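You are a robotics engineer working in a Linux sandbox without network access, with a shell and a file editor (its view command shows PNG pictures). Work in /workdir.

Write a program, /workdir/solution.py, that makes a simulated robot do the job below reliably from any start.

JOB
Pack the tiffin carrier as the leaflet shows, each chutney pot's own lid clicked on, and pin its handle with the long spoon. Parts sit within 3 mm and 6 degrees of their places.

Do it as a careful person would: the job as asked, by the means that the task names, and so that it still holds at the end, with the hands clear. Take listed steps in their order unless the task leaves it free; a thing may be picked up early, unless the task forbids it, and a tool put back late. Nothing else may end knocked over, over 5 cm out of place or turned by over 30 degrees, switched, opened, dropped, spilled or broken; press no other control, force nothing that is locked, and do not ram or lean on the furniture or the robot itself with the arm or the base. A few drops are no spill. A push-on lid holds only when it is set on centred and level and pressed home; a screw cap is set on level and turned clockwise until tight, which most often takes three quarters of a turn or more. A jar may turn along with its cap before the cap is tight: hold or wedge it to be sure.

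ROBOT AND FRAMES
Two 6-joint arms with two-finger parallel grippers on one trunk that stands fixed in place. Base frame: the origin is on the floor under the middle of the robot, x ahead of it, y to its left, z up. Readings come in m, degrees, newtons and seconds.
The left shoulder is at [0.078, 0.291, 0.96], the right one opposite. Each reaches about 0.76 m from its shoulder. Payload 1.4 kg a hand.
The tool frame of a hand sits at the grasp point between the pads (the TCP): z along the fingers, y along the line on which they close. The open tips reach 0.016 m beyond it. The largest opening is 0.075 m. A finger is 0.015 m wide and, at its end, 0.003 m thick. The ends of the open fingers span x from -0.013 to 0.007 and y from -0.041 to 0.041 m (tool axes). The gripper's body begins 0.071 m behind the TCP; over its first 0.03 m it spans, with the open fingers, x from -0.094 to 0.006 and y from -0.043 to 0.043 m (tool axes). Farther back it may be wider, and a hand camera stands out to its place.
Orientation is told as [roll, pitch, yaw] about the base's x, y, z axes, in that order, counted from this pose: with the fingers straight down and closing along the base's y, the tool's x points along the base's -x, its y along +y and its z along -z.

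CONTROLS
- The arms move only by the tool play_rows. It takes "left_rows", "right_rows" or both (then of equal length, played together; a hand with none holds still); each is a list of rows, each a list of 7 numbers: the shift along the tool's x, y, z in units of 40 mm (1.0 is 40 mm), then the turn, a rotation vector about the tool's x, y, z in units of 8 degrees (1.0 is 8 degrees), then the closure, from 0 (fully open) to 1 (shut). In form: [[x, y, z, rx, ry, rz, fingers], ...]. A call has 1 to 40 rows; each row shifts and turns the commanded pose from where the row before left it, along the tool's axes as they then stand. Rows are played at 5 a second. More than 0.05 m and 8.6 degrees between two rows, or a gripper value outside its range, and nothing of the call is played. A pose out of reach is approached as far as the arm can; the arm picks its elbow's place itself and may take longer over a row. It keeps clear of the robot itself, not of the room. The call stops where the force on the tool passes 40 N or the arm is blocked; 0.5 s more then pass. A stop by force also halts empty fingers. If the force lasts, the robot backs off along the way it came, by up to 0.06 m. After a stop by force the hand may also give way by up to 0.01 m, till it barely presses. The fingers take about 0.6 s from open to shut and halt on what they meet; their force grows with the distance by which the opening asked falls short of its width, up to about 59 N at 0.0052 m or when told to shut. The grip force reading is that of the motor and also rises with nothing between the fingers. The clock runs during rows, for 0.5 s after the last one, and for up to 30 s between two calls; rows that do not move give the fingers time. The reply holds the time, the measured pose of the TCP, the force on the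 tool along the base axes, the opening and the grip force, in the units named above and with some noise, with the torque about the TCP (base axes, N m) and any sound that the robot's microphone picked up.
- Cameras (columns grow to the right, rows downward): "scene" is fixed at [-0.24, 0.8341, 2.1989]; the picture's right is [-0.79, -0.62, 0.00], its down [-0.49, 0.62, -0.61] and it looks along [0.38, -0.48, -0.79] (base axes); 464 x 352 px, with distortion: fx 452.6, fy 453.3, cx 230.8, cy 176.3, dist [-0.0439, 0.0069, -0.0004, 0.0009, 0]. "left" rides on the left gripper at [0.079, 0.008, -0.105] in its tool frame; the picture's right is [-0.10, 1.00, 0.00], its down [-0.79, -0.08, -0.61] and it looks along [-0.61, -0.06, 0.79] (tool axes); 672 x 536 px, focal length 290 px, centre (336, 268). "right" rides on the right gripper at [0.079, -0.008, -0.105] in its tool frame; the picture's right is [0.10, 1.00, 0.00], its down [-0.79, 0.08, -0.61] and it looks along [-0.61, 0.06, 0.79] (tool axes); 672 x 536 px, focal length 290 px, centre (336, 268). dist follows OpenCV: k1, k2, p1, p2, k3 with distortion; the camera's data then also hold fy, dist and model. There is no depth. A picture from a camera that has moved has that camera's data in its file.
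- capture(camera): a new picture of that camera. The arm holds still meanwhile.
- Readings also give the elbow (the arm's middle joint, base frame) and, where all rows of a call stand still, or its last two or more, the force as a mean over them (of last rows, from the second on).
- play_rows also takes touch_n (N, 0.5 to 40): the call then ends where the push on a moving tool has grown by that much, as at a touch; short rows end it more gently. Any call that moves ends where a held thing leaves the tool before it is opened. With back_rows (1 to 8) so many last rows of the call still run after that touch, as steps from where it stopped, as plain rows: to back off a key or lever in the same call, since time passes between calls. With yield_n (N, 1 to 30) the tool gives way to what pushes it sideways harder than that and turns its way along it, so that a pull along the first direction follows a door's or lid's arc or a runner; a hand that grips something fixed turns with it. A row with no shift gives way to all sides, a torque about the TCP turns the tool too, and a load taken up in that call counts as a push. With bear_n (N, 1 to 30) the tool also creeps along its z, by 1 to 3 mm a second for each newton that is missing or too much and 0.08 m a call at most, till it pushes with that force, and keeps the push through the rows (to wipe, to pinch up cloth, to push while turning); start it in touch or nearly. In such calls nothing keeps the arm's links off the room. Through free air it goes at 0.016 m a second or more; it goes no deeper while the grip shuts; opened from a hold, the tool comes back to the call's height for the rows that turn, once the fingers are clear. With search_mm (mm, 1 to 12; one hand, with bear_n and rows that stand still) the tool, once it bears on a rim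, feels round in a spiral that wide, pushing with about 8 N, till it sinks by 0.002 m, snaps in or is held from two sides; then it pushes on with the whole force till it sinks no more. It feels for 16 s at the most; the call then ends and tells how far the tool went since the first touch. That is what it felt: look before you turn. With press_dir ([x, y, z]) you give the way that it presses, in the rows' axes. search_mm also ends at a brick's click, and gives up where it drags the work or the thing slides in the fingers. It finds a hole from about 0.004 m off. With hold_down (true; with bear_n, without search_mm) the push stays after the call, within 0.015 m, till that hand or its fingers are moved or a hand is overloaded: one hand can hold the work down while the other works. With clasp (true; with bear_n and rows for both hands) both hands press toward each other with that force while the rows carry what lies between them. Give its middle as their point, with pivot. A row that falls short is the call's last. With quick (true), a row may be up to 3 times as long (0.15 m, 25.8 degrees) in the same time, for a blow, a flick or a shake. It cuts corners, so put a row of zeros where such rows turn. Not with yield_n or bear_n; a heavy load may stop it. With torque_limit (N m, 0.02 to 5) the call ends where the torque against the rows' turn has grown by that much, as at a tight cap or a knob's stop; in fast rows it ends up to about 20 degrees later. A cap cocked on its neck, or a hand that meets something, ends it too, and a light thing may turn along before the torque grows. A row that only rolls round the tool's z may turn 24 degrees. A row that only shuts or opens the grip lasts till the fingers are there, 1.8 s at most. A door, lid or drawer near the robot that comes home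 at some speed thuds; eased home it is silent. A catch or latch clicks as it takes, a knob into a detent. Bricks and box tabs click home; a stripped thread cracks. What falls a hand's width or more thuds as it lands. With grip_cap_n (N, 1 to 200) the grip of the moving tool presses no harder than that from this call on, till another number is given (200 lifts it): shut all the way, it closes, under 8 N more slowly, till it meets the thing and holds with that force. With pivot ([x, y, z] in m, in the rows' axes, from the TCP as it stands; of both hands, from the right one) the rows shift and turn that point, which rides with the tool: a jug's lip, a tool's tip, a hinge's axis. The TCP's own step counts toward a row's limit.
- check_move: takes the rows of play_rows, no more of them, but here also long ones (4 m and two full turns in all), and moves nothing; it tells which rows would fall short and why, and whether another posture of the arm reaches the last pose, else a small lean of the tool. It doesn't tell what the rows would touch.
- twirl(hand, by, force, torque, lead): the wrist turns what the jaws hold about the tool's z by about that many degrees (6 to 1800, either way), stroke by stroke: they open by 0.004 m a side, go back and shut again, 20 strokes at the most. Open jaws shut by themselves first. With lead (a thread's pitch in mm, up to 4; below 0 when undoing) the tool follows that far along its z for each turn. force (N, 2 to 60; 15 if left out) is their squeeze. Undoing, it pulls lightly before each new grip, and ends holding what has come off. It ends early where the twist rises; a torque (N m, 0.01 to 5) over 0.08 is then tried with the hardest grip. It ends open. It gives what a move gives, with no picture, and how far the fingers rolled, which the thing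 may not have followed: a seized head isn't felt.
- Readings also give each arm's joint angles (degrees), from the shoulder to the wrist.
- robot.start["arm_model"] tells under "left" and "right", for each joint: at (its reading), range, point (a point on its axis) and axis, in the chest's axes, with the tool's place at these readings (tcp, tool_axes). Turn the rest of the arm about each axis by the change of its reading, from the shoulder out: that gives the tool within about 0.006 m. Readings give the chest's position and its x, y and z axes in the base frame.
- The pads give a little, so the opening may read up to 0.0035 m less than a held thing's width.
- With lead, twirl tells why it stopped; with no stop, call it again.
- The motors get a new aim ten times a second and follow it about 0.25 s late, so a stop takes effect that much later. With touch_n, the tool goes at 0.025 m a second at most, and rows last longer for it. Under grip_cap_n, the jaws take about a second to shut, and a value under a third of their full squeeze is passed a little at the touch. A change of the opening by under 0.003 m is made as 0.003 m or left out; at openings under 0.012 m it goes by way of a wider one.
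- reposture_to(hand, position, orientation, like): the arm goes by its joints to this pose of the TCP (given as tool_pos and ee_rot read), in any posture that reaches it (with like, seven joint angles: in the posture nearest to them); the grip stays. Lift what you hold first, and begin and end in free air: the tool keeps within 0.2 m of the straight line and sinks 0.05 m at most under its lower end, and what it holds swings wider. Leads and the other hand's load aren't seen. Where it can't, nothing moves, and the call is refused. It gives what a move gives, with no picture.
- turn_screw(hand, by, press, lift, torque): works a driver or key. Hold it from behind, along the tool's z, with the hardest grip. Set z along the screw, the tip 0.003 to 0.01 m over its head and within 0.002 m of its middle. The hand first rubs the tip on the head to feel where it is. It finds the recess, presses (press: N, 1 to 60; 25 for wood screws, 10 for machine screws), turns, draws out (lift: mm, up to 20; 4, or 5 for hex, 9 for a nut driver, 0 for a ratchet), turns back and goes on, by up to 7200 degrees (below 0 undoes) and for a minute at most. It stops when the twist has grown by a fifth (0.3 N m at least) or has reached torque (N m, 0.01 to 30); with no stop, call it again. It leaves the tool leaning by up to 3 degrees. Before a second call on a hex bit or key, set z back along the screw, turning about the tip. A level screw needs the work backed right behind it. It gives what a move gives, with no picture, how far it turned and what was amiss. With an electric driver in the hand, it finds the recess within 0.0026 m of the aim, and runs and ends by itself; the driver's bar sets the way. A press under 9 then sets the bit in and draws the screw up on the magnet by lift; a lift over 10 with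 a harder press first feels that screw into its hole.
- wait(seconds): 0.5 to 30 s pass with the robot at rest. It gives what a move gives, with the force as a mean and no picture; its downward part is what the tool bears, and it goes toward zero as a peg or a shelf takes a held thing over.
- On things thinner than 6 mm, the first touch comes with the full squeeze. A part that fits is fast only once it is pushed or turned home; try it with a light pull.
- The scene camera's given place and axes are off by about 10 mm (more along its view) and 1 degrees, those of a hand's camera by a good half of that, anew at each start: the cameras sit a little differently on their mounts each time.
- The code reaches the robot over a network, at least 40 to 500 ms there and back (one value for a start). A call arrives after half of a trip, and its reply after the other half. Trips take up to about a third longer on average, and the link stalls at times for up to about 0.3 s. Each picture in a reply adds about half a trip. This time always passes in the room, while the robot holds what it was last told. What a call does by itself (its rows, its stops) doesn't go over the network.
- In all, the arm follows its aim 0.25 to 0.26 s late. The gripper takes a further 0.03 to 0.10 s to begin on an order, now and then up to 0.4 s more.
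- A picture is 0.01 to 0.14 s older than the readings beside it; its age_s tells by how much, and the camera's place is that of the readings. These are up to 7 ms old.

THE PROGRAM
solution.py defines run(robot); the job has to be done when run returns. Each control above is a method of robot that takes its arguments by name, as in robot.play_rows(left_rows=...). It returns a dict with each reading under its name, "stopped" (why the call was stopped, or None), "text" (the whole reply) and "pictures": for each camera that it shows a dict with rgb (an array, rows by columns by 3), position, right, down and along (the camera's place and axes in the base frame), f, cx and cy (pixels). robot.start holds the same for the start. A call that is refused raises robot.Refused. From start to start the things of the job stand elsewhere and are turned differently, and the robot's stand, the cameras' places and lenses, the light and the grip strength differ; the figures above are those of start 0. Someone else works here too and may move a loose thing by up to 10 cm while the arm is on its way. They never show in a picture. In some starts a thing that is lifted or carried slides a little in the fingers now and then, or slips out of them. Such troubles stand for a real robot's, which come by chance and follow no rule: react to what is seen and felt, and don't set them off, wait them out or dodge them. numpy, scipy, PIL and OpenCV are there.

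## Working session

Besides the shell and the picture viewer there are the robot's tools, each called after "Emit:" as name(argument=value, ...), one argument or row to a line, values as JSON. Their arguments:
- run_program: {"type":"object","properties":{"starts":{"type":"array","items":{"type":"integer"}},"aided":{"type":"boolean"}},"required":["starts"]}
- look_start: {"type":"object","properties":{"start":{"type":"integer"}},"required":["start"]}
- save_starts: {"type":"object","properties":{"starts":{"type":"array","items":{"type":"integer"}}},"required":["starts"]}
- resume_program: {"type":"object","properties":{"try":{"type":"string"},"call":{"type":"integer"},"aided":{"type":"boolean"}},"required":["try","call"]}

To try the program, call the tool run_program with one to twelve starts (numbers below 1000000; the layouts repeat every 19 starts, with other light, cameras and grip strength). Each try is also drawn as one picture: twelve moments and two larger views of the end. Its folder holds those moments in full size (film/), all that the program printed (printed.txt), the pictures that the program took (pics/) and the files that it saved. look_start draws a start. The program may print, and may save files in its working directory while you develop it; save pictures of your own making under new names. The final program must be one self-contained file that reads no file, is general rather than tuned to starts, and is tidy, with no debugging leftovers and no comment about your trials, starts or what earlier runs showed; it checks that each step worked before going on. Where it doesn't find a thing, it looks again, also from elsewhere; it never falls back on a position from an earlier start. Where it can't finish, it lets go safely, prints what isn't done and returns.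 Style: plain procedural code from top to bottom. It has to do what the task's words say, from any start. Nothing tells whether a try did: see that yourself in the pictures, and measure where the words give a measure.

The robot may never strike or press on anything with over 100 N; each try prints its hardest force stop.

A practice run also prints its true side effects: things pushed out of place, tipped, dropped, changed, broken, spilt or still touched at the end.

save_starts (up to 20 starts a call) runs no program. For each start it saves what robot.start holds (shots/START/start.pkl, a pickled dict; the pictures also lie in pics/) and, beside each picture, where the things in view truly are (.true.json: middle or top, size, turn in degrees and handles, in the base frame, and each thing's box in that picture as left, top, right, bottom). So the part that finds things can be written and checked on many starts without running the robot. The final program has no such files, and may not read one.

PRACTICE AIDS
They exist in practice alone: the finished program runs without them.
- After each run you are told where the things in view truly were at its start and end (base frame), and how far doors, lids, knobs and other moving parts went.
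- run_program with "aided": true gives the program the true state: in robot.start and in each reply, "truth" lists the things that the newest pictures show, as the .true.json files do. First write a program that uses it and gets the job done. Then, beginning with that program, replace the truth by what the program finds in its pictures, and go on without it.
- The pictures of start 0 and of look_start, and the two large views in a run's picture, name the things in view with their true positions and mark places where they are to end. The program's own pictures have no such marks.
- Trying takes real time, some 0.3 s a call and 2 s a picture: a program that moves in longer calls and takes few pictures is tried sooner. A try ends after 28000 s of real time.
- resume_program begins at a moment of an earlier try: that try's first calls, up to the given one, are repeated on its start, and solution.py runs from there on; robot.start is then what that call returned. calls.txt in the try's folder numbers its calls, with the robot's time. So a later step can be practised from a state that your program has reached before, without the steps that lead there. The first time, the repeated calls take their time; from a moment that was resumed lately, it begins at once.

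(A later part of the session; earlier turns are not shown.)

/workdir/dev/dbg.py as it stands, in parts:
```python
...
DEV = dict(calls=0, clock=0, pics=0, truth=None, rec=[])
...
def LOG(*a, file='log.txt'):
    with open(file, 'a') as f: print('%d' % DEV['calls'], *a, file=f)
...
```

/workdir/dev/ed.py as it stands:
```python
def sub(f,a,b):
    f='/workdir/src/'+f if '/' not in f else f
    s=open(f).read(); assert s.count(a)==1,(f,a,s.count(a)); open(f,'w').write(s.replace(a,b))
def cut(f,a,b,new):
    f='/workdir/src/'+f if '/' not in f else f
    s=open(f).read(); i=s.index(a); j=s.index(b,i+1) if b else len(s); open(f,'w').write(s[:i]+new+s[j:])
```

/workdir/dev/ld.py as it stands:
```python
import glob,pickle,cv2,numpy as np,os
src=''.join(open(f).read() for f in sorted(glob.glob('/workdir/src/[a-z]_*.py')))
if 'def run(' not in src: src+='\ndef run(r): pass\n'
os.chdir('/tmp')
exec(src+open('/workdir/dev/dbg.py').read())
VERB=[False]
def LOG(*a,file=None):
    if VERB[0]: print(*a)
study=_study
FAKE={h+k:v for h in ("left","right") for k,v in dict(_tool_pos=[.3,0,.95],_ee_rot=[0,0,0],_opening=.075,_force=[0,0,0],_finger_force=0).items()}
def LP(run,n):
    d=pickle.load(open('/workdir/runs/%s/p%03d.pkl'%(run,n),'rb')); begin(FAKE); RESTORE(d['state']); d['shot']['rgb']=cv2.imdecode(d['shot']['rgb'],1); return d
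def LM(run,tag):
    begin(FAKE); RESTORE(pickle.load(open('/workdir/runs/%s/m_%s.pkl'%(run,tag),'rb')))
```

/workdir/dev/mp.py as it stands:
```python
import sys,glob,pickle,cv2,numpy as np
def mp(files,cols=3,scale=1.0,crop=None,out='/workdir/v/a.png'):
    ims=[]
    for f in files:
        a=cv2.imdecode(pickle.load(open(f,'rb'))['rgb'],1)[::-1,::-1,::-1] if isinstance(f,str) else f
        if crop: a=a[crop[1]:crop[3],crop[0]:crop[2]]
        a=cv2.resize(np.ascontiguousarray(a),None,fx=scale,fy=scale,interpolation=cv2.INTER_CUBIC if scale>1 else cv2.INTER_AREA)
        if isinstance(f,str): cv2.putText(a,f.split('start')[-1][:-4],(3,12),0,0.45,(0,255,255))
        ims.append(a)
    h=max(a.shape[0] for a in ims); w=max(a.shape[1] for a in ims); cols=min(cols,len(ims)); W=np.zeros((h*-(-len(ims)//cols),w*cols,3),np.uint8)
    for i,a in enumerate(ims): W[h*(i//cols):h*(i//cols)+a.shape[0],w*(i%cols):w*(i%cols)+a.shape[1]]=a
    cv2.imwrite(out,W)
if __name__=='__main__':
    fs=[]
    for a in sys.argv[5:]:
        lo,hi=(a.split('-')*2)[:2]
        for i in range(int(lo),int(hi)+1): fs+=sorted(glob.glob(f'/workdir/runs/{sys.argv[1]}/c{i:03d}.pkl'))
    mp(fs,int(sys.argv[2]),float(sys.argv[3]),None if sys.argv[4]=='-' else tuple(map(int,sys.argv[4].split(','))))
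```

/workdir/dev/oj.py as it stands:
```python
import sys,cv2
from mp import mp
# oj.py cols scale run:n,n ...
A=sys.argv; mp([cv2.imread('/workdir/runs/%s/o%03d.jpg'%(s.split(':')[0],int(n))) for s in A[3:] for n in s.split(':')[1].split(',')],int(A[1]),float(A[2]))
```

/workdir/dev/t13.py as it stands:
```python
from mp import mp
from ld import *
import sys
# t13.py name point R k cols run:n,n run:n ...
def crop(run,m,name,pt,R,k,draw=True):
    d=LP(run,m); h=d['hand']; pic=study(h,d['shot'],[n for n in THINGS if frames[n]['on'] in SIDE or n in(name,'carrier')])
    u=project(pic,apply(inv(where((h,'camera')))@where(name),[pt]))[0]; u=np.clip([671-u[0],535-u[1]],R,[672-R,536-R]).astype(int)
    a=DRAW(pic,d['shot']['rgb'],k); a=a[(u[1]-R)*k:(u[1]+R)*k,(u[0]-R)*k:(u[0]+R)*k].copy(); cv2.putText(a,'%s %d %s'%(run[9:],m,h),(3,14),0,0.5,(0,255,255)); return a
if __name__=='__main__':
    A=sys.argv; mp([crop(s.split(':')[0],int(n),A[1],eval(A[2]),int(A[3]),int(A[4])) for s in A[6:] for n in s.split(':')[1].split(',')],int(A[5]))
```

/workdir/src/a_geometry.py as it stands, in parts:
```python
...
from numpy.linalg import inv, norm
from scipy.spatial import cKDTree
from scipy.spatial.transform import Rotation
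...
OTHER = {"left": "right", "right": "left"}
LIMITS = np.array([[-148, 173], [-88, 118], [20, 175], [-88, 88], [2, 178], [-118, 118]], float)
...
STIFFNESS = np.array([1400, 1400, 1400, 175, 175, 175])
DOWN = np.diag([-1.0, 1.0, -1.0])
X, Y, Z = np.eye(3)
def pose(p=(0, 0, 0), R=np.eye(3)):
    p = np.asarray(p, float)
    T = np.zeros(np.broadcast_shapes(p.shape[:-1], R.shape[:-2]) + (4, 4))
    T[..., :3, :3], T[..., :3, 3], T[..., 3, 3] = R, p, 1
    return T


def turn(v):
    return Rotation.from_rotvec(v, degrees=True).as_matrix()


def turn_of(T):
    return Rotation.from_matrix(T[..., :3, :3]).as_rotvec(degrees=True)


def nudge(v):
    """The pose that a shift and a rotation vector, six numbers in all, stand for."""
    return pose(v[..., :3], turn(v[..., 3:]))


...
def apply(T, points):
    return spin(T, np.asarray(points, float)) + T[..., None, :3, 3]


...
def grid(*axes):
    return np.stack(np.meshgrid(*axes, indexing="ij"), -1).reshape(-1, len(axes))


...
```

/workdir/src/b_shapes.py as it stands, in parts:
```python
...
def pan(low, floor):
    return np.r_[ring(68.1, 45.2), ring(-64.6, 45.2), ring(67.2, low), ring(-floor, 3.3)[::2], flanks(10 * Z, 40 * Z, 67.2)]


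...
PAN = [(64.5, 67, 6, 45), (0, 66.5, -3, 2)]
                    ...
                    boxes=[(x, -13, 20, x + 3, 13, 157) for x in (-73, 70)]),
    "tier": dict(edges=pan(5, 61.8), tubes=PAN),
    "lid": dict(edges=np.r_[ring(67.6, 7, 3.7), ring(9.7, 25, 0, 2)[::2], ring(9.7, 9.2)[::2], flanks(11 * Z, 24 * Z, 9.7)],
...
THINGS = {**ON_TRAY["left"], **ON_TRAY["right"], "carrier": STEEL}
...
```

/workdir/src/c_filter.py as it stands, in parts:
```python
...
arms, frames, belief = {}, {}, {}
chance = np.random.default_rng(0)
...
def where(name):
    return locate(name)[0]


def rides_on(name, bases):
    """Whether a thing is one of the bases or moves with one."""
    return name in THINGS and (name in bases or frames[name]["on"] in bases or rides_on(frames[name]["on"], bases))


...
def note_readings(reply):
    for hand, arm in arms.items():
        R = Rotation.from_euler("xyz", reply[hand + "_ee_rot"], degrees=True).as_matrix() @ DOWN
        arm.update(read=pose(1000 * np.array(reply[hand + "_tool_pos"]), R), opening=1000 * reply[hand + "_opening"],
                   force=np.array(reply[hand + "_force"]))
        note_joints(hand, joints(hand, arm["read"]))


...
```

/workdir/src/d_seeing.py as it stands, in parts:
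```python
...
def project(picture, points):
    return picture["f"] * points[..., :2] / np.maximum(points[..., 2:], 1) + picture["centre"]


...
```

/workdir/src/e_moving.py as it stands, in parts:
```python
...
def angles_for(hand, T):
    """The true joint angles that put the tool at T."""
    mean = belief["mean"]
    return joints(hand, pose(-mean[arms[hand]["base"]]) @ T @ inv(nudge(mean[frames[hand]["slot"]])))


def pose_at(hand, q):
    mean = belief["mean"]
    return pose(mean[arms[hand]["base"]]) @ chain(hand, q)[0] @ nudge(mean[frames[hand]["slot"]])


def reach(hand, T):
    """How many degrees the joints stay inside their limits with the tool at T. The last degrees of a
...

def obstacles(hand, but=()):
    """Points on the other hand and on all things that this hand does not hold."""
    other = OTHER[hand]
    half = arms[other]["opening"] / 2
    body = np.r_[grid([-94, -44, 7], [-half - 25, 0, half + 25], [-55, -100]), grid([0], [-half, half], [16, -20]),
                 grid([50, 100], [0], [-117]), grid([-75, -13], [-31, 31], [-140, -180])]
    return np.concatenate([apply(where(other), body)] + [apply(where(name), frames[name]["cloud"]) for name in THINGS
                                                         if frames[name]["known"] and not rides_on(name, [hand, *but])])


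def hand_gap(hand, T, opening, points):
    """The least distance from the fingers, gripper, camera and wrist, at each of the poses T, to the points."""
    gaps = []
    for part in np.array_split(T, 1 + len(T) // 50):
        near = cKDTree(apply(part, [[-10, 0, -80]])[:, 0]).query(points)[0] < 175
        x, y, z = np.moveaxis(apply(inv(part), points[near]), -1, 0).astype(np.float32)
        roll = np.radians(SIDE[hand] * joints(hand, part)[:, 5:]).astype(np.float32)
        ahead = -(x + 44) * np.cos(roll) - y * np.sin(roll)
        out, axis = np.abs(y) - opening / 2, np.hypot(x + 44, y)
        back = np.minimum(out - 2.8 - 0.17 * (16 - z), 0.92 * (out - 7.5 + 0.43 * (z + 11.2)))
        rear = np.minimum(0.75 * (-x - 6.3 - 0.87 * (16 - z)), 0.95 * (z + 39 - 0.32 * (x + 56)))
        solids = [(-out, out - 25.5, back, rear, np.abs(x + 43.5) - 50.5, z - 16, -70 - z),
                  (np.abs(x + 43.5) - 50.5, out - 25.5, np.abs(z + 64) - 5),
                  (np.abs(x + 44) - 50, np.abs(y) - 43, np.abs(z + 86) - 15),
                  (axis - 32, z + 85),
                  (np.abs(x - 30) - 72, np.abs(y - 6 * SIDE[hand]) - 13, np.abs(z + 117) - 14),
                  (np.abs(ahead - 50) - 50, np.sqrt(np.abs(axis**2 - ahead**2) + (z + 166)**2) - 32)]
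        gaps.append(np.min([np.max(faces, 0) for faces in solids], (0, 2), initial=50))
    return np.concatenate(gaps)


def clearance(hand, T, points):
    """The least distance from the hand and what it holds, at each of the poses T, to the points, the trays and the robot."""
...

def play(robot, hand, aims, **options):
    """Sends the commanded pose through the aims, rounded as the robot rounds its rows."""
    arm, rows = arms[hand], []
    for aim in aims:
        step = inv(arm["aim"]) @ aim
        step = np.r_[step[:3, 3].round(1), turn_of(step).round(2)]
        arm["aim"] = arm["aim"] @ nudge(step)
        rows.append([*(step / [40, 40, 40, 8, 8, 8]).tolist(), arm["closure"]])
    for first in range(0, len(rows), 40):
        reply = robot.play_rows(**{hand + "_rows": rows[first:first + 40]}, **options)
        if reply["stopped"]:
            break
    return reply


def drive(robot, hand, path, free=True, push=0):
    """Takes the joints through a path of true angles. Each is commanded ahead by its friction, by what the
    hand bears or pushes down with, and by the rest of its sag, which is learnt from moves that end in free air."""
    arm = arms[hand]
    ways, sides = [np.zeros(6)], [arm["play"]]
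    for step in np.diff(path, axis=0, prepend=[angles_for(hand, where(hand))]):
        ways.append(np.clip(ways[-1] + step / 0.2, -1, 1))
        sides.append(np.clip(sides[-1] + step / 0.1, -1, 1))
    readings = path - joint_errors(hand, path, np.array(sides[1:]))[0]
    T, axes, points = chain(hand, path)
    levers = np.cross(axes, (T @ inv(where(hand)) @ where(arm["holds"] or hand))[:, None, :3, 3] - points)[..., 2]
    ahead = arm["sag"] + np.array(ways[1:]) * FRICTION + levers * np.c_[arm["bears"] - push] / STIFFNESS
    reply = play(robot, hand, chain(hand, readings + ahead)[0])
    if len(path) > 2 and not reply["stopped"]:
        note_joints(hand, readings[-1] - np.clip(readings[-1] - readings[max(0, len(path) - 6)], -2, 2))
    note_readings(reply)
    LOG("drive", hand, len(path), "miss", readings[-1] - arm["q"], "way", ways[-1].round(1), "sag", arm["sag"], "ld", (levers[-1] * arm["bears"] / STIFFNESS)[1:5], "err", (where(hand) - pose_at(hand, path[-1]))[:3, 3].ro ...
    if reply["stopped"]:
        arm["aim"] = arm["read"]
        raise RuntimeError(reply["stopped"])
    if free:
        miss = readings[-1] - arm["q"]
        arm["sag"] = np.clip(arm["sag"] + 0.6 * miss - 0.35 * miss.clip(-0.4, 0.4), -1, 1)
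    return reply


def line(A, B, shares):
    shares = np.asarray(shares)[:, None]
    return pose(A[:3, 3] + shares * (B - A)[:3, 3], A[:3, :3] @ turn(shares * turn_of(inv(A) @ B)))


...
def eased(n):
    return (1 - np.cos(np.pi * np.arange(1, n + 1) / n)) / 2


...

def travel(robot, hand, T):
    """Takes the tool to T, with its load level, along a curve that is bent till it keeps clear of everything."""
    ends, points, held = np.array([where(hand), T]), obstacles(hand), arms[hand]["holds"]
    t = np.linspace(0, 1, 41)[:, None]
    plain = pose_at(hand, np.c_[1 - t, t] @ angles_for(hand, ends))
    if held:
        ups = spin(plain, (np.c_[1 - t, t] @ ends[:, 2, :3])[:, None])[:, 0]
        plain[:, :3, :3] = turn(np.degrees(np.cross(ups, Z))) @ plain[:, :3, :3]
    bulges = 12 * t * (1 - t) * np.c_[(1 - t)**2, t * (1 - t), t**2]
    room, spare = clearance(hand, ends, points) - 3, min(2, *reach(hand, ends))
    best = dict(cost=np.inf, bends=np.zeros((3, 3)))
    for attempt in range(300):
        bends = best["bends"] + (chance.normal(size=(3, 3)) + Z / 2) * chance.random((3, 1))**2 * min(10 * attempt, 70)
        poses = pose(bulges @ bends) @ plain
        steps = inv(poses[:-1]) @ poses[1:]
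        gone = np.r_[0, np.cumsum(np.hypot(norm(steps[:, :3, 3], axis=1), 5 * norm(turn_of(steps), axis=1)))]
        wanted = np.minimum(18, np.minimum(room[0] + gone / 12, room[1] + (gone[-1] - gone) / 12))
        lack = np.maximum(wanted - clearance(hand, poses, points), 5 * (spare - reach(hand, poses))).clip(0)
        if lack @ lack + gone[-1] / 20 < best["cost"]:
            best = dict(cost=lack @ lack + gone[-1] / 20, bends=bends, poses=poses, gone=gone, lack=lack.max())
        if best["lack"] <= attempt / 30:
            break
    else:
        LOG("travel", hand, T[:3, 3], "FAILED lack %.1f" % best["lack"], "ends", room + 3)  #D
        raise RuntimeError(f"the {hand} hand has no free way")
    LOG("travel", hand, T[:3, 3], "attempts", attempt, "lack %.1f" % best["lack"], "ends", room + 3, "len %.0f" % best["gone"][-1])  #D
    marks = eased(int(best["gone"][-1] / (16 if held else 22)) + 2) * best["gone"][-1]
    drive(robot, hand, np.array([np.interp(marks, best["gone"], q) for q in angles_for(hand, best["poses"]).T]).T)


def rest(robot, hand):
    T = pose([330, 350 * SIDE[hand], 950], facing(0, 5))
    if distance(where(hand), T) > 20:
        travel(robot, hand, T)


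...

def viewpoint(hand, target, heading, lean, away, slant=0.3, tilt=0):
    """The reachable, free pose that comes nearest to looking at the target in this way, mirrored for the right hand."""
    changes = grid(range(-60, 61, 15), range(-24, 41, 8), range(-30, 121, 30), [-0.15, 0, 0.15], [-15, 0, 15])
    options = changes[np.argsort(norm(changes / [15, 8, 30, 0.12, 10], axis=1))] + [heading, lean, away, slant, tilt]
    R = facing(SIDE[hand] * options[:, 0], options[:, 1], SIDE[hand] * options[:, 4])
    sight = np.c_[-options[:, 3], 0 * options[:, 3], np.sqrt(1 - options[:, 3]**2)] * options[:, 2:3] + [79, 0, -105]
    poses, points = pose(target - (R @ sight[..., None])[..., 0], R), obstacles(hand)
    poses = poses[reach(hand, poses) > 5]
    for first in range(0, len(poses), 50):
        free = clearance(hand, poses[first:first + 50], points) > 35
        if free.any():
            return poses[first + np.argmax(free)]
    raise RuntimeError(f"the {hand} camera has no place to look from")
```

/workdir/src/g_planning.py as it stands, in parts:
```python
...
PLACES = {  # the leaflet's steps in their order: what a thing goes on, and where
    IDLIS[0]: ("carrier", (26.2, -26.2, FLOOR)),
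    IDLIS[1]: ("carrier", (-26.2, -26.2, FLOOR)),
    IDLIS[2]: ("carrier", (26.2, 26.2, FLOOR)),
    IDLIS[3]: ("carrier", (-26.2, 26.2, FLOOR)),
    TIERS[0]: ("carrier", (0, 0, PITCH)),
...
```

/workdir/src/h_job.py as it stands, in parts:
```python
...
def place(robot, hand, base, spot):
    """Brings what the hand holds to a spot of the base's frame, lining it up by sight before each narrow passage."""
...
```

View /workdir/v/a.png

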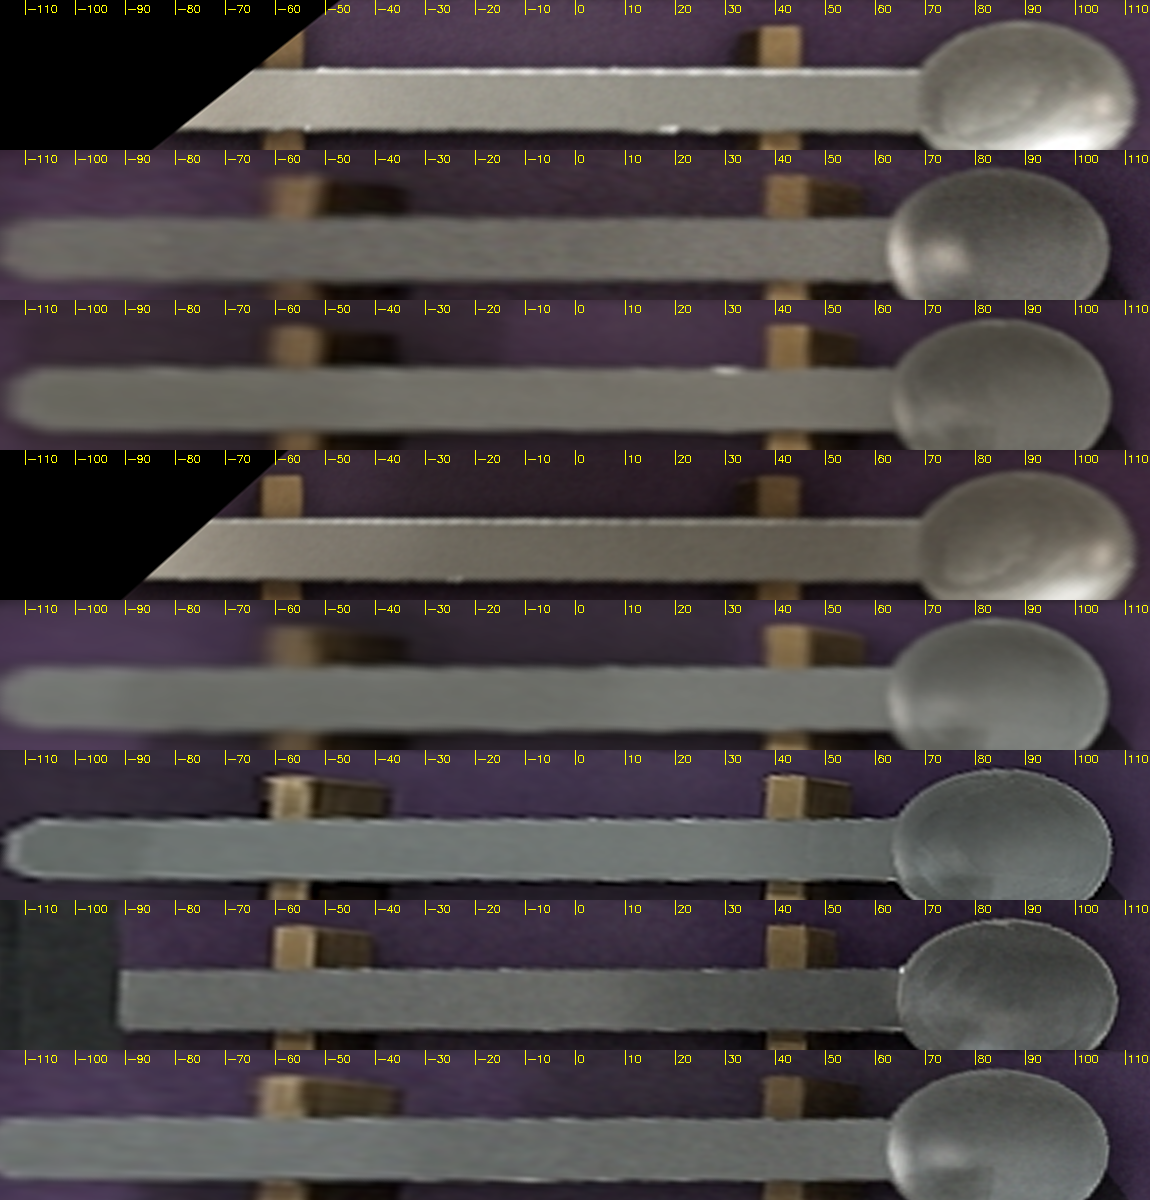

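```bash
cd /workdir/dev; python3 t13.py spoon '[-50,0,12]' 85 4 2 019_start12:207,213,221,227
```

```text
(no output)
```

View /workdir/v/a.png

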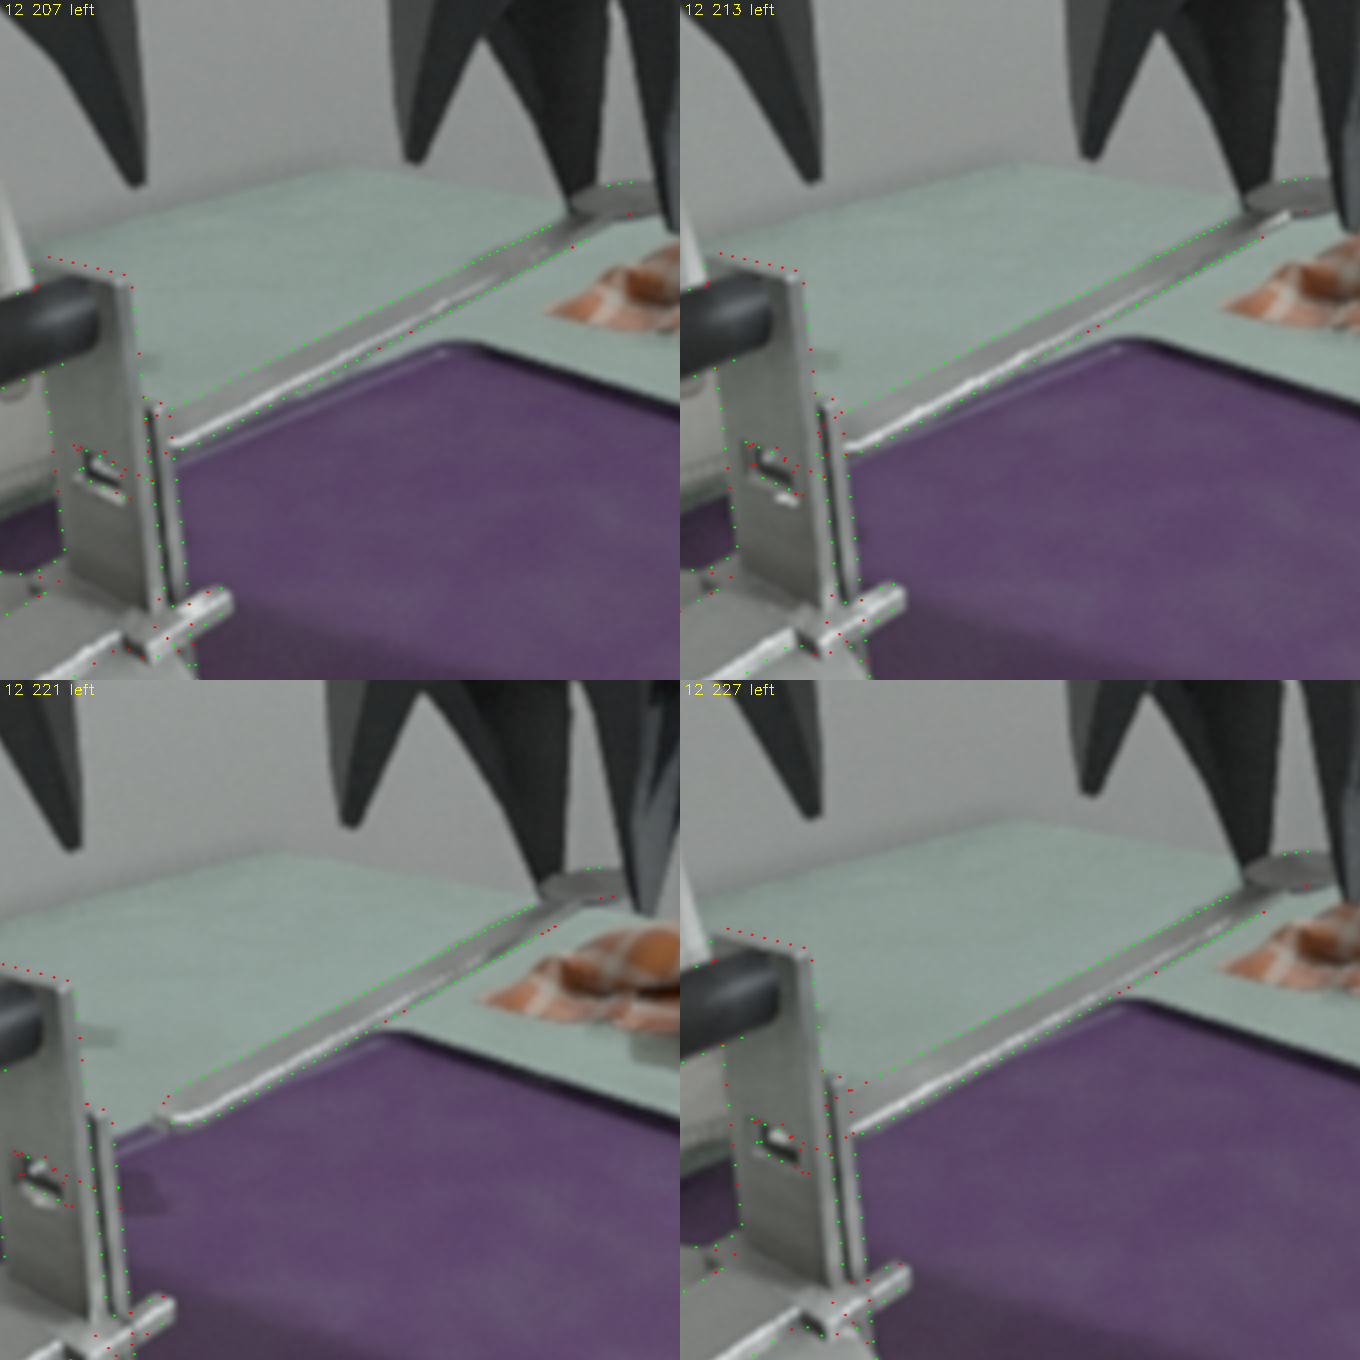

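```bash
cd /workdir; cp -r src src_019; cd dev; cat > /tmp/e1.py <<'E'
import sys; sys.path.insert(0,'/workdir/dev')
from ed import *
sub('a_geometry.py','from scipy.spatial import cKDTree','from scipy.sparse.csgraph import dijkstra\nfrom scipy.spatial import cKDTree')
sub('a_geometry.py','DOWN = np.diag','LEVERS = np.array([8, 7, 6, 4, 3, 3])\nDOWN = np.diag')
sub('b_shapes.py','"tier": dict(edges=pan(5, 61.8), tubes=PAN),','"tier": dict(edges=pan(5, 61.8), tubes=PAN + [(62, 67, 0, 7)]),')
cut('e_moving.py','def obstacles(','def hand_gap(','''def hand_cloud(hand, T):
    """Points all over a hand whose tool is at T."""
    half = arms[hand]["opening"] / 2
    return apply(T, np.r_[grid([-94, -44, 7], [-half - 30, 0, half + 30], [-55, -100]), grid([0], [-half, half], [16, -20]),
                          grid([50, 100], [0], [-117]), grid([-80, -8], [-36, 36], [-140, -190])])


def obstacles(hand, but=()):
    """Points on the other hand and on all things that this hand does not hold."""
    things = [name for name in THINGS if frames[name]["known"] and not rides_on(name, [hand, *but])]
    return np.concatenate([hand_cloud(OTHER[hand], where(OTHER[hand]))] + [apply(where(name), frames[name]["cloud"]) for name in things])


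''')
cut('e_moving.py','def play(','def drive(','''def play(robot, hand, aims, **options):
    """Sends the commanded pose through the aims, in rows that are cut and rounded as the robot takes them."""
    arm, rows, passed = arms[hand], [], [arms[hand]["aim"]]
    for aim in aims:
        gap = inv(passed[-1]) @ aim
        count = 1 + int(max(norm(gap[:3, 3]) / 40, norm(turn_of(gap)) / 8))
        for part in line(passed[-1], aim, np.arange(1, count + 1) / count):
            step = inv(passed[-1]) @ part
            step = np.r_[step[:3, 3].round(1), turn_of(step).round(2)]
            passed.append(passed[-1] @ nudge(step))
            rows.append([*(step / [40, 40, 40, 8, 8, 8]).tolist(), arm["closure"]])
    for first in range(0, len(rows), 40):
        reply = robot.play_rows(**{hand + "_rows": rows[first:first + 40]}, **options)
        arm["aim"] = passed[min(first + 40, len(rows))]
        if reply["stopped"] or "out of reach" in reply["text"]:
            note_readings(reply)
            arm["aim"] = arm["read"]
            raise RuntimeError(reply["stopped"] or f"the {hand} arm fell short")
    return reply


''')
sub('e_moving.py','if len(path) > 2 and not reply["stopped"]:','if len(path) > 2:')
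sub('e_moving.py','''    if reply["stopped"]:
        arm["aim"] = arm["read"]
        raise RuntimeError(reply["stopped"])
    if free:''','    if free:')
cut('e_moving.py','def travel(','def rest(','''def detours(hand, ends, count=500):
    """Postures scattered about and above the straight way between two poses."""
    plain, sizes = line(*ends, chance.uniform(-0.3, 1.3, count).clip(0, 1)), chance.random((count, 1))
    poses = pose(plain[:, :3, 3] + sizes * chance.normal(120 * Z, 90, (count, 3)),
                 turn(sizes * chance.normal(0, [8, 8, 60], (count, 3))) @ plain[:, :3, :3])
    limits = LIMITS + belief["mean"][arms[hand]["errors"]][:6, None] + [[60, -60], [45, -3], [15, -15], [4, -3], [4, -4], [4, -4]]
    return np.clip(angles_for(hand, poses), *limits.T)


def travel(robot, hand, T):
    """Takes the tool to T, by the shortest chain of postures that keeps it clear of everything and its load level."""
    ends, points, held, wanted = np.array([where(hand), T]), obstacles(hand), arms[hand]["holds"], 22

    def room(postures):
        poses = pose_at(hand, postures)
        tipping = np.degrees(norm(poses[:, None, 2, :3] - ends[:, 2, :3], axis=-1).min(1)) if held else 0
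        return np.minimum(clearance(hand, poses, points), wanted + 2 * (12 - tipping))

    postures, lacks, legs = angles_for(hand, ends), {}, [(0, 1)]
    rooms = np.r_[room(postures) - 3, np.full(100, wanted)]
    while len(lacks) < 400 and (fresh := set(legs) - set(lacks)):
        a, b = min(fresh, key=min)
        span = norm((postures[a] - postures[b]) * LEVERS)
        gone = np.linspace(0, span, int(span / 7) + 2)
        needed = np.minimum(wanted, np.minimum(rooms[a] + gone / 20, rooms[b] + gone[::-1] / 20))
        lacks[a, b] = np.max(needed - room(np.linspace(postures[a], postures[b], len(gone))), initial=0)
        if lacks[a, b] > 1 and len(postures) == 2:
            others = detours(hand, ends)
            postures = np.r_[postures, others[room(others) > wanted][:100]]
        costs = norm((postures[:, None] - postures) * LEVERS, axis=-1) + 50
        for (a, b), lack in lacks.items():
            costs[b, a] += 50 * lack**2
        onward, legs = dijkstra(costs, indices=1, return_predecessors=True)[1], []
        while (a := legs[-1][1] if legs else 0) != 1:
            legs.append((a, onward[a]))
    LOG("travel", hand, T[:3, 3], "legs", len(legs), "checked", len(lacks), "nodes", len(postures), "lack %.1f" % max(lacks.get(leg, 99) for leg in legs), "ends", rooms[:2] + 3)  #D
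    if reach(hand, T) < -0.2 or max(lacks.get(leg, wanted) for leg in legs) > 7:
        raise RuntimeError(f"the {hand} hand has no free way")
    steps = [(postures[a], postures[b] - postures[a]) for a, b in legs]
    drive(robot, hand, np.concatenate([first + np.outer(eased(int(norm(step * LEVERS) / (14 if held else 20)) + 3), step) for first, step in steps]))


''')
sub('e_moving.py','def viewpoint(hand, target, heading, lean, away, slant=0.3, tilt=0):','def viewpoint(hand, target, heading, lean, away, slant=0.3, tilt=0, shun=()):')
sub('e_moving.py','[..., 0], R), obstacles(hand)\n','[..., 0], R), np.concatenate([obstacles(hand), *shun])\n')
E
python3 /tmp/e1.py; python3 sm.py 019 0; grep -h FAILED ../runs/019_*/log.txt | head; grep -c travel ../runs/019_*/log.txt
```

```text
## 019_start1 533 ===== end clock 1054.9 cpu 98
  err fiid:1.6 seid:0.4 thid:0.9 foid:0.6 fiti:0.0 repo:1.2 grpo:2.0 grca:3.9 seti:0.0 fiva:1.6 seva:1.0 thva:0.4
  retries {'third idli': 2, 'second tier': 2, 'third vada': 4} snaps 2 moved {'carrier': 1, 'third idli': 2, 'first tier': 1, 'red cap': 2, 'second tier': 1, 'lid': 2, 'third vada': 1} lost {'third idli': ['121f'], 'carrier': ['356f', '523f']}
## 019_start12 775 ===== end clock 1348.9 cpu 120
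  err fiid:1.0 seid:0.6 thid:1.0 foid:1.3 fiti:1.0 repo:2.1 grpo:1.9 grca:1.8 seti:0.0 fiva:1.1 seva:1.8 thva:0.6 lid:0.0 han:1.0 spo:0.1
  retries {'first idli': 2, 'second idli': 2, 'third idli': 3, 'lid': 2, 'spoon': 3} snaps 2 moved {'carrier': 5, 'third idli': 1, 'first tier': 1, 'red cap': 2, 'green cap': 1, 'second vada': 1, 'handle': 2} lost {'third idli': ['153f']}
## 019_start14 635 ===== end clock 1075.2 cpu 110
  err fiid:1.2 seid:2.4 thid:0.4 foid:1.5 fiti:0.0 repo:1.6 grpo:0.4 reca:1.6 grca:0.4 seti:1.0 fiva:0.5 seva:0.5 thva:0.7 lid:0.0 han:1.0
  retries {'first idli': 2, 'first tier': 2, 'green pot': 2, 'spoon': 4} snaps 2 moved {'first idli': 3, 'carrier': 3, 'red cap': 1, 'red pot': 1} lost {'green pot': ['257f']}
## 019_start15 605 ===== end clock 998.8 cpu 104
  err fiid:1.4 seid:0.5 thid:1.1 foid:0.5 fiti:0.0 repo:2.5 grpo:0.7 grca:0.7 seti:0.0 fiva:0.1 seva:1.2 thva:0.4 lid:1.0 han:1.4
  retries {'red pot': 2, 'spoon': 4} snaps 2 moved {'carrier': 5, 'red pot': 2, 'red cap': 1, 'second tier': 1, 'third vada': 1} lost {}
## 019_start18 792 ===== end clock 1540.0 cpu 130
  err fiid:1.7 seid:0.8 thid:1.1 foid:1.1 fiti:1.0 repo:0.6 grpo:2.6 grca:3.6 seti:1.0 fiva:1.2 seva:0.6 thva:1.2 lid:1.0 han:0.0 spo:1.3
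  retries {'carrier': 3, 'first idli': 4, 'first tier': 2, 'red pot': 2, 'handle': 2} snaps 2 moved {'first idli': 2, 'carrier': 10, 'first tier': 1, 'red pot': 2, 'red cap': 5, 'green pot': 3, 'green cap': 2} lost {'carrier': ['69f', '112f']}
## 019_start3 744 ===== end clock 1216.0 cpu 116
  err fiid:0.5 seid:0.5 thid:1.1 foid:1.1 fiti:0.0 repo:5.7 grpo:1.6 grca:1.5 seti:1.0 fiva:2.6 seva:0.9 thva:0.9 lid:1.0 han:0.0 spo:2.3
  retries {'first idli': 2, 'third idli': 2, 'red pot': 3, 'green pot': 2} snaps 2 moved {'third idli': 3, 'carrier': 6, 'red cap': 7, 'green pot': 4, 'red pot': 5, 'lid': 2, 'spoon': 1} lost {'green cap': ['361s', '363s', '386s', '396s']}
## 019_start4 935 ===== end clock 1690.3 cpu 135
  err fiid:1.4 seid:0.4 thid:0.7 foid:0.7 fiti:1.4 repo:0.4 grpo:0.9 grca:0.8 seti:0.0 fiva:1.5 seva:2.4 thva:0.7 lid:0.0 han:1.0
  retries {'first idli': 3, 'second idli': 4, 'third idli': 2, 'red pot': 2, 'spoon': 4} snaps 2 moved {'carrier': 8, 'second idli': 3, 'third idli': 3, 'red pot': 1, 'second tier': 1, 'third vada': 1, 'spoon': 5} lost {}
## 019_start9 424 ===== end clock 713.9 cpu 84
  err fiid:0.9 seid:0.4 thid:1.7 foid:0.7 fiti:1.4 repo:1.6 grpo:1.8
  retries {'first tier': 2, 'red pot': 2, 'red cap': 4} snaps 0 moved {'carrier': 3, 'red cap': 4, 'red pot': 9} lost {}
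66 travel right [377.32  12.26 844.21] FAILED lack 15.2 ends [24.61 14.06]
536 travel left [344.56  29.81 909.5 ] FAILED lack 13.7 ends [25.14 13.63]
194 travel left [237.12 -38.61 838.22] FAILED lack 15.3 ends [24.86 13.63]
152 travel right [384.44  49.26 844.63] FAILED lack 12.9 ends [23.78 14.23]
282 travel left [405.38  82.96 836.18] FAILED lack 11.0 ends [27.53  9.18]
69 travel right [384.58 -14.72 853.51] FAILED lack 20.5 ends [23.62 14.77]
176 travel left [352.92 105.63 836.58] FAILED lack 10.3 ends [27.3   9.24]
../runs/019_start1/log.txt:93
../runs/019_start12/log.txt:111
../runs/019_start14/log.txt:103
../runs/019_start15/log.txt:98
../runs/019_start18/log.txt:118
../runs/019_start3/log.txt:108
../runs/019_start4/log.txt:129
../runs/019_start9/log.txt:69
```

```bash
cd /workdir/dev; cat > t19.py <<'E'
from ld import *
import ld,re,sys,time
class Done(Exception): pass
def dr(r,h,p,*a):
    P=pose_at(h,p); c=clearance(h,P,obstacles(h)); DEV['res']='rows %d minclear %.0f zmax %.0f'%(len(p),c.min(),P[:,2,3].max()); raise Done
ld.drive=dr; L=[]; ld.LOG=lambda *a,**k: L.append(a)
for s in sys.argv[1:]:
    run='019_start'+s
    for n,h,name in re.findall(r'pic (\d+) (\w+)[^\n]*\n\d+ in hand ([a-z ]+) ',open('/workdir/runs/%s/log.txt'%run).read()):
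        d=LP(run,int(n)); study(h,d['shot'])
        if not arms[h]['holds']: continue
        base,spot=(None,frames['carrier']['handy']) if name=='carrier' else (PLACES[name][0],pose(PLACES[name][1])); t=time.time()
        try: place(None,h,base,spot)
        except Done: r=DEV['res']
        except RuntimeError as e: r=e
        if L[-1][6]>12 or not isinstance(r,str): print(s,n,name,*L[-1][3:],r,'%.1fs'%(time.time()-t))
E
python3 t19.py 1 18 4 & python3 t19.py 3 9 14 > /tmp/o2; wait; cat /tmp/o2
```

```text
1 44 first idli legs 3 checked 284 nodes 102 lack 0.0 ends [22.81 14.01] rows 53 minclear 14 zmax 983 3.9s
1 52 second idli legs 4 checked 307 nodes 102 lack 0.0 ends [24.75 14.23] rows 60 minclear 13 zmax 1001 4.3s
1 61 third idli legs 3 checked 194 nodes 102 lack 1.1 ends [22.42 15.23] rows 63 minclear 14 zmax 934 2.7s
1 69 fourth idli legs 2 checked 136 nodes 102 lack 0.8 ends [25.82 15.59] rows 53 minclear 13 zmax 935 2.2s
1 77 first tier legs 3 checked 284 nodes 102 lack 0.0 ends [28.45 13.63] rows 73 minclear 14 zmax 1073 4.1s
1 86 red pot legs 2 checked 119 nodes 102 lack 0.0 ends [25.47 15.18] rows 35 minclear 15 zmax 948 1.4s
1 94 green pot legs 3 checked 222 nodes 102 lack 0.0 ends [22.96 15.8 ] rows 39 minclear 16 zmax 925 2.9s
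1 102 red cap legs 2 checked 40 nodes 102 lack 0.0 ends [17.18 14.28] rows 32 minclear 14 zmax 919 0.8s
1 112 green cap legs 2 checked 105 nodes 102 lack 0.0 ends [20.04 19.87] rows 46 minclear 20 zmax 975 1.8s
1 122 second tier legs 3 checked 227 nodes 102 lack 0.0 ends [35.35 -2.56] rows 59 minclear -3 zmax 1003 3.0s
1 129 second tier legs 4 checked 400 nodes 102 lack 99.0 ends [35.8  13.63] the left hand has no free way 6.0s
1 140 first vada legs 3 checked 129 nodes 102 lack 0.0 ends [22.44 16.98] rows 42 minclear 17 zmax 1013 2.0s
1 148 second vada legs 2 checked 84 nodes 102 lack 0.0 ends [21.02 15.75] rows 56 minclear 16 zmax 1013 2.2s
1 156 third vada legs 2 checked 67 nodes 102 lack 0.0 ends [26.86 18.61] rows 33 minclear 19 zmax 958 1.4s
1 164 lid legs 3 checked 278 nodes 102 lack 0.0 ends [23.93 13.63] rows 50 minclear 13 zmax 1010 4.6s
18 44 first idli legs 4 checked 400 nodes 102 lack 99.0 ends [24.38 15.2 ] the right hand has no free way 9.1s
18 54 first idli legs 4 checked 324 nodes 102 lack 0.6 ends [25.39 14.68] rows 64 minclear 13 zmax 940 5.9s
18 64 first idli legs 2 checked 201 nodes 102 lack 3.0 ends [23.8  14.23] rows 70 minclear 14 zmax 1019 3.7s
18 68 first idli legs 3 checked 400 nodes 102 lack 99.0 ends [25.28 14.99] the right hand has no free way 7.8s
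18 76 second idli legs 3 checked 250 nodes 102 lack 0.0 ends [24.51 14.29] rows 62 minclear 14 zmax 1010 5.0s
18 84 third idli legs 3 checked 120 nodes 102 lack 0.0 ends [24.73 14.02] rows 49 minclear 14 zmax 969 2.3s
18 92 fourth idli legs 2 checked 189 nodes 102 lack 0.0 ends [24.91 15.13] rows 55 minclear 14 zmax 1037 3.0s
18 100 first tier legs 5 checked 400 nodes 102 lack 99.0 ends [27.5  9.2] the left hand has no free way 6.7s
18 104 first tier legs 4 checked 393 nodes 102 lack 1.6 ends [26.26  9.7 ] rows 79 minclear 6 zmax 1020 6.3s
18 113 red pot legs 3 checked 78 nodes 102 lack 0.0 ends [23.74 15.02] rows 34 minclear 15 zmax 897 1.2s
18 121 green pot legs 2 checked 400 nodes 102 lack 99.0 ends [23.42 15.73] the left hand has no free way 6.4s
18 129 red cap legs 2 checked 52 nodes 102 lack 0.8 ends [15.89 18.33] rows 39 minclear 17 zmax 874 1.0s
18 146 green cap legs 2 checked 29 nodes 102 lack 0.0 ends [13.61 21.25] rows 50 minclear 14 zmax 978 0.9s
18 156 second tier legs 2 checked 201 nodes 102 lack 0.4 ends [33.95 -1.77] rows 68 minclear -2 zmax 1060 3.2s
18 165 first vada legs 3 checked 235 nodes 102 lack 0.0 ends [22.35 17.43] rows 43 minclear 17 zmax 1020 3.5s
18 173 second vada legs 2 checked 59 nodes 102 lack 0.0 ends [23.23 15.61] rows 50 minclear 16 zmax 1009 1.4s
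18 181 third vada legs 3 checked 254 nodes 102 lack 0.0 ends [22.14 18.49] rows 36 minclear 18 zmax 963 4.2s
18 189 lid legs 3 checked 244 nodes 102 lack 0.0 ends [25.15 13.63] rows 58 minclear 14 zmax 994 3.6s
18 198 handle legs 2 checked 37 nodes 102 lack 0.0 ends [29.84 38.7 ] rows 34 minclear 31 zmax 1026 0.7s
4 44 first idli legs 3 checked 280 nodes 102 lack 0.0 ends [23.66 14.76] rows 47 minclear 15 zmax 970 3.6s
4 48 first idli legs 3 checked 379 nodes 102 lack 0.0 ends [24.14 14.87] rows 54 minclear 13 zmax 973 5.1s
4 56 second idli legs 3 checked 352 nodes 102 lack 0.0 ends [24.52 14.37] rows 51 minclear 14 zmax 969 5.8s
4 92 third idli legs 2 checked 167 nodes 102 lack 0.0 ends [17.89 15.14] rows 57 minclear 15 zmax 964 2.7s
4 107 fourth idli legs 2 checked 117 nodes 102 lack 0.0 ends [23.24 15.22] rows 51 minclear 15 zmax 1021 1.9s
4 115 first tier legs 3 checked 400 nodes 102 lack 99.0 ends [26.05 13.63] the left hand has no free way 5.3s
4 124 red pot legs 2 checked 124 nodes 102 lack 0.7 ends [24.35 15.8 ] rows 30 minclear 15 zmax 940 1.6s
4 132 green pot legs 3 checked 400 nodes 102 lack 99.0 ends [25.17 15.68] the left hand has no free way 5.6s
4 140 red cap legs 3 checked 116 nodes 102 lack 0.0 ends [12.31 17.89] rows 39 minclear 14 zmax 933 1.7s
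4 156 green cap legs 3 checked 210 nodes 102 lack 0.0 ends [21.33 20.02] rows 48 minclear 20 zmax 945 3.7s
4 166 second tier legs 4 checked 331 nodes 102 lack 6.3 ends [34.48 13.62] rows 77 minclear 7 zmax 1065 5.3s
4 175 first vada legs 3 checked 209 nodes 102 lack 0.4 ends [20.93 15.76] rows 49 minclear 15 zmax 982 3.6s
4 183 second vada legs 2 checked 19 nodes 102 lack 0.0 ends [27.77 17.86] rows 47 minclear 18 zmax 947 0.9s
4 191 third vada legs 2 checked 56 nodes 102 lack 0.0 ends [28.65 18.3 ] rows 31 minclear 18 zmax 945 1.1s
4 199 lid legs 3 checked 302 nodes 102 lack 0.0 ends [26.09 13.63] rows 48 minclear 13 zmax 976 4.5s
4 208 handle legs 2 checked 17 nodes 102 lack 0.0 ends [22.76 38.7 ] rows 36 minclear 22 zmax 1015 0.5s
3 44 first idli legs 4 checked 335 nodes 102 lack 0.0 ends [24.06 14.19] rows 48 minclear 14 zmax 920 3.8s
3 59 second idli legs 3 checked 178 nodes 102 lack 0.3 ends [24.72 15.17] rows 51 minclear 15 zmax 972 2.8s
3 67 third idli legs 3 checked 147 nodes 102 lack 0.0 ends [23.99 14.25] rows 58 minclear 14 zmax 917 2.4s
3 82 fourth idli legs 3 checked 138 nodes 102 lack 0.0 ends [24.75 14.24] rows 54 minclear 14 zmax 877 2.2s
3 90 first tier legs 4 checked 400 nodes 102 lack 99.0 ends [28.27 13.63] the left hand has no free way 5.8s
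3 99 red pot legs 2 checked 92 nodes 102 lack 0.1 ends [25.05 15.62] rows 33 minclear 16 zmax 930 1.2s
3 107 green pot legs 3 checked 345 nodes 102 lack 0.1 ends [24.28 15.88] rows 55 minclear 16 zmax 907 5.5s
3 115 red cap legs 3 checked 112 nodes 102 lack 0.0 ends [16.64 17.73] rows 44 minclear 18 zmax 942 1.7s
3 147 green cap legs 2 checked 164 nodes 102 lack 0.0 ends [15.73 20.87] rows 52 minclear 16 zmax 999 3.0s
3 157 second tier legs 3 checked 174 nodes 102 lack 0.0 ends [33.23 -0.3 ] rows 61 minclear -0 zmax 1006 2.4s
3 166 first vada legs 3 checked 197 nodes 102 lack 0.0 ends [23.28 16.42] rows 48 minclear 16 zmax 986 2.9s
3 174 second vada legs 2 checked 51 nodes 102 lack 0.0 ends [22.81 15.71] rows 47 minclear 16 zmax 1000 1.3s
3 182 third vada legs 2 checked 42 nodes 102 lack 0.0 ends [22.64 18.54] rows 28 minclear 18 zmax 958 0.9s
3 190 lid legs 3 checked 238 nodes 102 lack 0.0 ends [24.48 13.63] rows 53 minclear 12 zmax 998 3.7s
3 199 handle legs 2 checked 14 nodes 102 lack 0.0 ends [28.14 38.7 ] rows 33 minclear 29 zmax 1012 0.4s
9 44 first idli legs 4 checked 322 nodes 102 lack 0.0 ends [24.18 14.26] rows 59 minclear 14 zmax 946 5.1s
9 52 second idli legs 3 checked 400 nodes 102 lack 99.0 ends [25.89 15.78] the right hand has no free way 8.8s
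9 60 third idli legs 3 checked 186 nodes 102 lack 0.0 ends [24.61 14.67] rows 62 minclear 14 zmax 961 3.9s
9 68 fourth idli legs 4 checked 166 nodes 102 lack 0.3 ends [25.06 14.27] rows 44 minclear 13 zmax 920 2.3s
9 76 first tier legs 3 checked 206 nodes 102 lack 24.7 ends [27.27  9.23] the left hand has no free way 3.6s
9 80 first tier legs 4 checked 321 nodes 102 lack 2.1 ends [26.97  9.53] rows 75 minclear 8 zmax 1014 5.1s
9 89 red pot legs 2 checked 86 nodes 102 lack 0.3 ends [23.31 14.78] rows 37 minclear 14 zmax 945 1.5s
9 97 green pot legs 2 checked 55 nodes 102 lack 0.0 ends [24.68 15.19] rows 43 minclear 15 zmax 904 1.2s
9 105 red cap legs 3 checked 79 nodes 102 lack 0.0 ends [21.95 18.67] rows 39 minclear 18 zmax 893 1.3s
14 44 first idli legs 3 checked 242 nodes 102 lack 0.0 ends [23.36 15.38] rows 60 minclear 15 zmax 999 3.9s
14 59 second idli legs 3 checked 262 nodes 102 lack 0.0 ends [24.66 15.21] rows 60 minclear 15 zmax 999 4.6s
14 67 third idli legs 3 checked 302 nodes 102 lack 0.0 ends [25.35 14.27] rows 58 minclear 14 zmax 966 5.1s
14 75 fourth idli legs 3 checked 120 nodes 102 lack 0.7 ends [24.51 15.32] rows 51 minclear 14 zmax 898 2.0s
14 83 first tier legs 3 checked 209 nodes 102 lack 18.4 ends [24.79 13.63] the left hand has no free way 2.8s
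14 87 first tier legs 4 checked 248 nodes 102 lack 10.3 ends [25.87 13.63] the left hand has no free way 3.0s
14 96 red pot legs 3 checked 135 nodes 102 lack 0.0 ends [24.73 15.29] rows 31 minclear 15 zmax 907 1.7s
14 105 green pot legs 3 checked 311 nodes 102 lack 0.0 ends [23.83 15.8 ] rows 36 minclear 16 zmax 918 4.1s
14 113 red cap legs 2 checked 51 nodes 102 lack 0.0 ends [20.59 15.14] rows 31 minclear 14 zmax 924 0.9s
14 125 green cap legs 2 checked 59 nodes 102 lack 0.0 ends [20.75 21.07] rows 46 minclear 21 zmax 946 1.4s
14 135 second tier legs 2 checked 201 nodes 102 lack 15.0 ends [35.15 13.63] the left hand has no free way 2.9s
14 144 first vada legs 3 checked 232 nodes 102 lack 0.0 ends [24.09 16.2 ] rows 40 minclear 16 zmax 961 3.3s
14 152 second vada legs 2 checked 69 nodes 102 lack 0.0 ends [23.69 18.09] rows 49 minclear 18 zmax 957 1.4s
14 160 third vada legs 2 checked 79 nodes 102 lack 0.0 ends [23.97 18.22] rows 49 minclear 18 zmax 980 1.6s
14 168 lid legs 4 checked 400 nodes 102 lack 99.0 ends [25.44 13.63] the left hand has no free way 5.0s
```

```bash
cd /workdir/dev; cat > /tmp/t.py <<'E'
import sys; sys.path.insert(0,'/workdir/dev')
from ld import *
def ray(n,u,v):
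    d=LP('019_start12',n); C=where((d['hand'],'camera')); s=d['shot']; r=C[:3,:3]@[(671-u-s['cx'])/s['f'],(535-v-s['cy'])/s['f'],1]; return C[:3,3],r
for n,u,v in [(206,262,720-536),(206,5,845-536),(206,260,745-536),(206,5,900-536),(206,75,700-536),(201,5,88),(201,185,95),(201,5,170),(201,185,130)]:
    o,r=ray(n,u,v); print(n,u,v,o.round(),[(o+r*(z-o[2])/r[2]).round() for z in (893,863)],(o+r*(120-o[0])/r[0]).round())
for u,v in [(135,165),(225,370)]:
    o,r=ray(201,u,v); print((o+r*(0-o[1])/r[1]).round())
E
python3 /tmp/t.py
```

```text
206 262 184 [ 474. -351.  979.] [array([326., -73., 893.]), array([275.,  24., 863.])] [120. 314. 773.]
206 5 309 [ 474. -351.  979.] [array([ 316., -292.,  893.]), array([ 261., -271.,  863.])] [ 120. -218.  786.]
206 260 209 [ 474. -351.  979.] [array([ 359., -141.,  893.]), array([319., -68., 863.])] [120. 292. 715.]
206 5 364 [ 474. -351.  979.] [array([ 350., -312.,  893.]), array([ 306., -299.,  863.])] [ 120. -241.  735.]
206 75 164 [ 474. -351.  979.] [array([ 92., -84., 893.]), array([-42.,   9., 863.])] [ 120. -104.  899.]
201 5 88 [ 395. -440.  871.] [array([ 1347., -1238.,   893.]), array([  48., -149.,  863.])] [ 120. -209.  865.]
201 185 95 [ 395. -440.  871.] [array([  839., -1212.,   893.]), array([ 233., -158.,  863.])] [120.  38. 857.]
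201 5 170 [ 395. -440.  871.] [array([ 496., -514.,  893.]), array([ 359., -413.,  863.])] [ 120. -238.  811.]
201 185 130 [ 395. -440.  871.] [array([ 498., -611.,  893.]), array([ 358., -378.,  863.])] [120.  18. 812.]
[ 35.   0. 760.]
[ 99.   0. 284.]
```

```bash
cd /workdir/dev; cat > /tmp/t.py <<'E'
import sys; sys.path.insert(0,'/workdir/dev')
from mp import mp
from ld import *
ims=[]
for n in (201,206):
    d=LP('019_start12',n); pic=study(d['hand'],d['shot']); C=inv(where((d['hand'],'camera')))
    a=np.ascontiguousarray((255*(d['shot']['rgb'][...,::-1]/255)**.55).astype(np.uint8))
    for x,z,c in [(130,893,(0,255,255)),(130,820,(0,0,255)),(270,866,(0,255,0))]:
        for p in project(pic,apply(C,grid([x],range(-400,401,50),[z]))): cv2.circle(a,tuple(np.clip(p,-999,9999).astype(int).tolist()),2,c,-1)
    ims.append(a[::-1,::-1][:,:400])
b=cv2.imread('/workdir/start0/pics/000_scene.png'); ims.append(cv2.resize(b[90:,200:],None,fx=2,fy=2)[:536,:400+128])
mp(ims,3)
E
python3 /tmp/t.py
```

```text
(no output)
```

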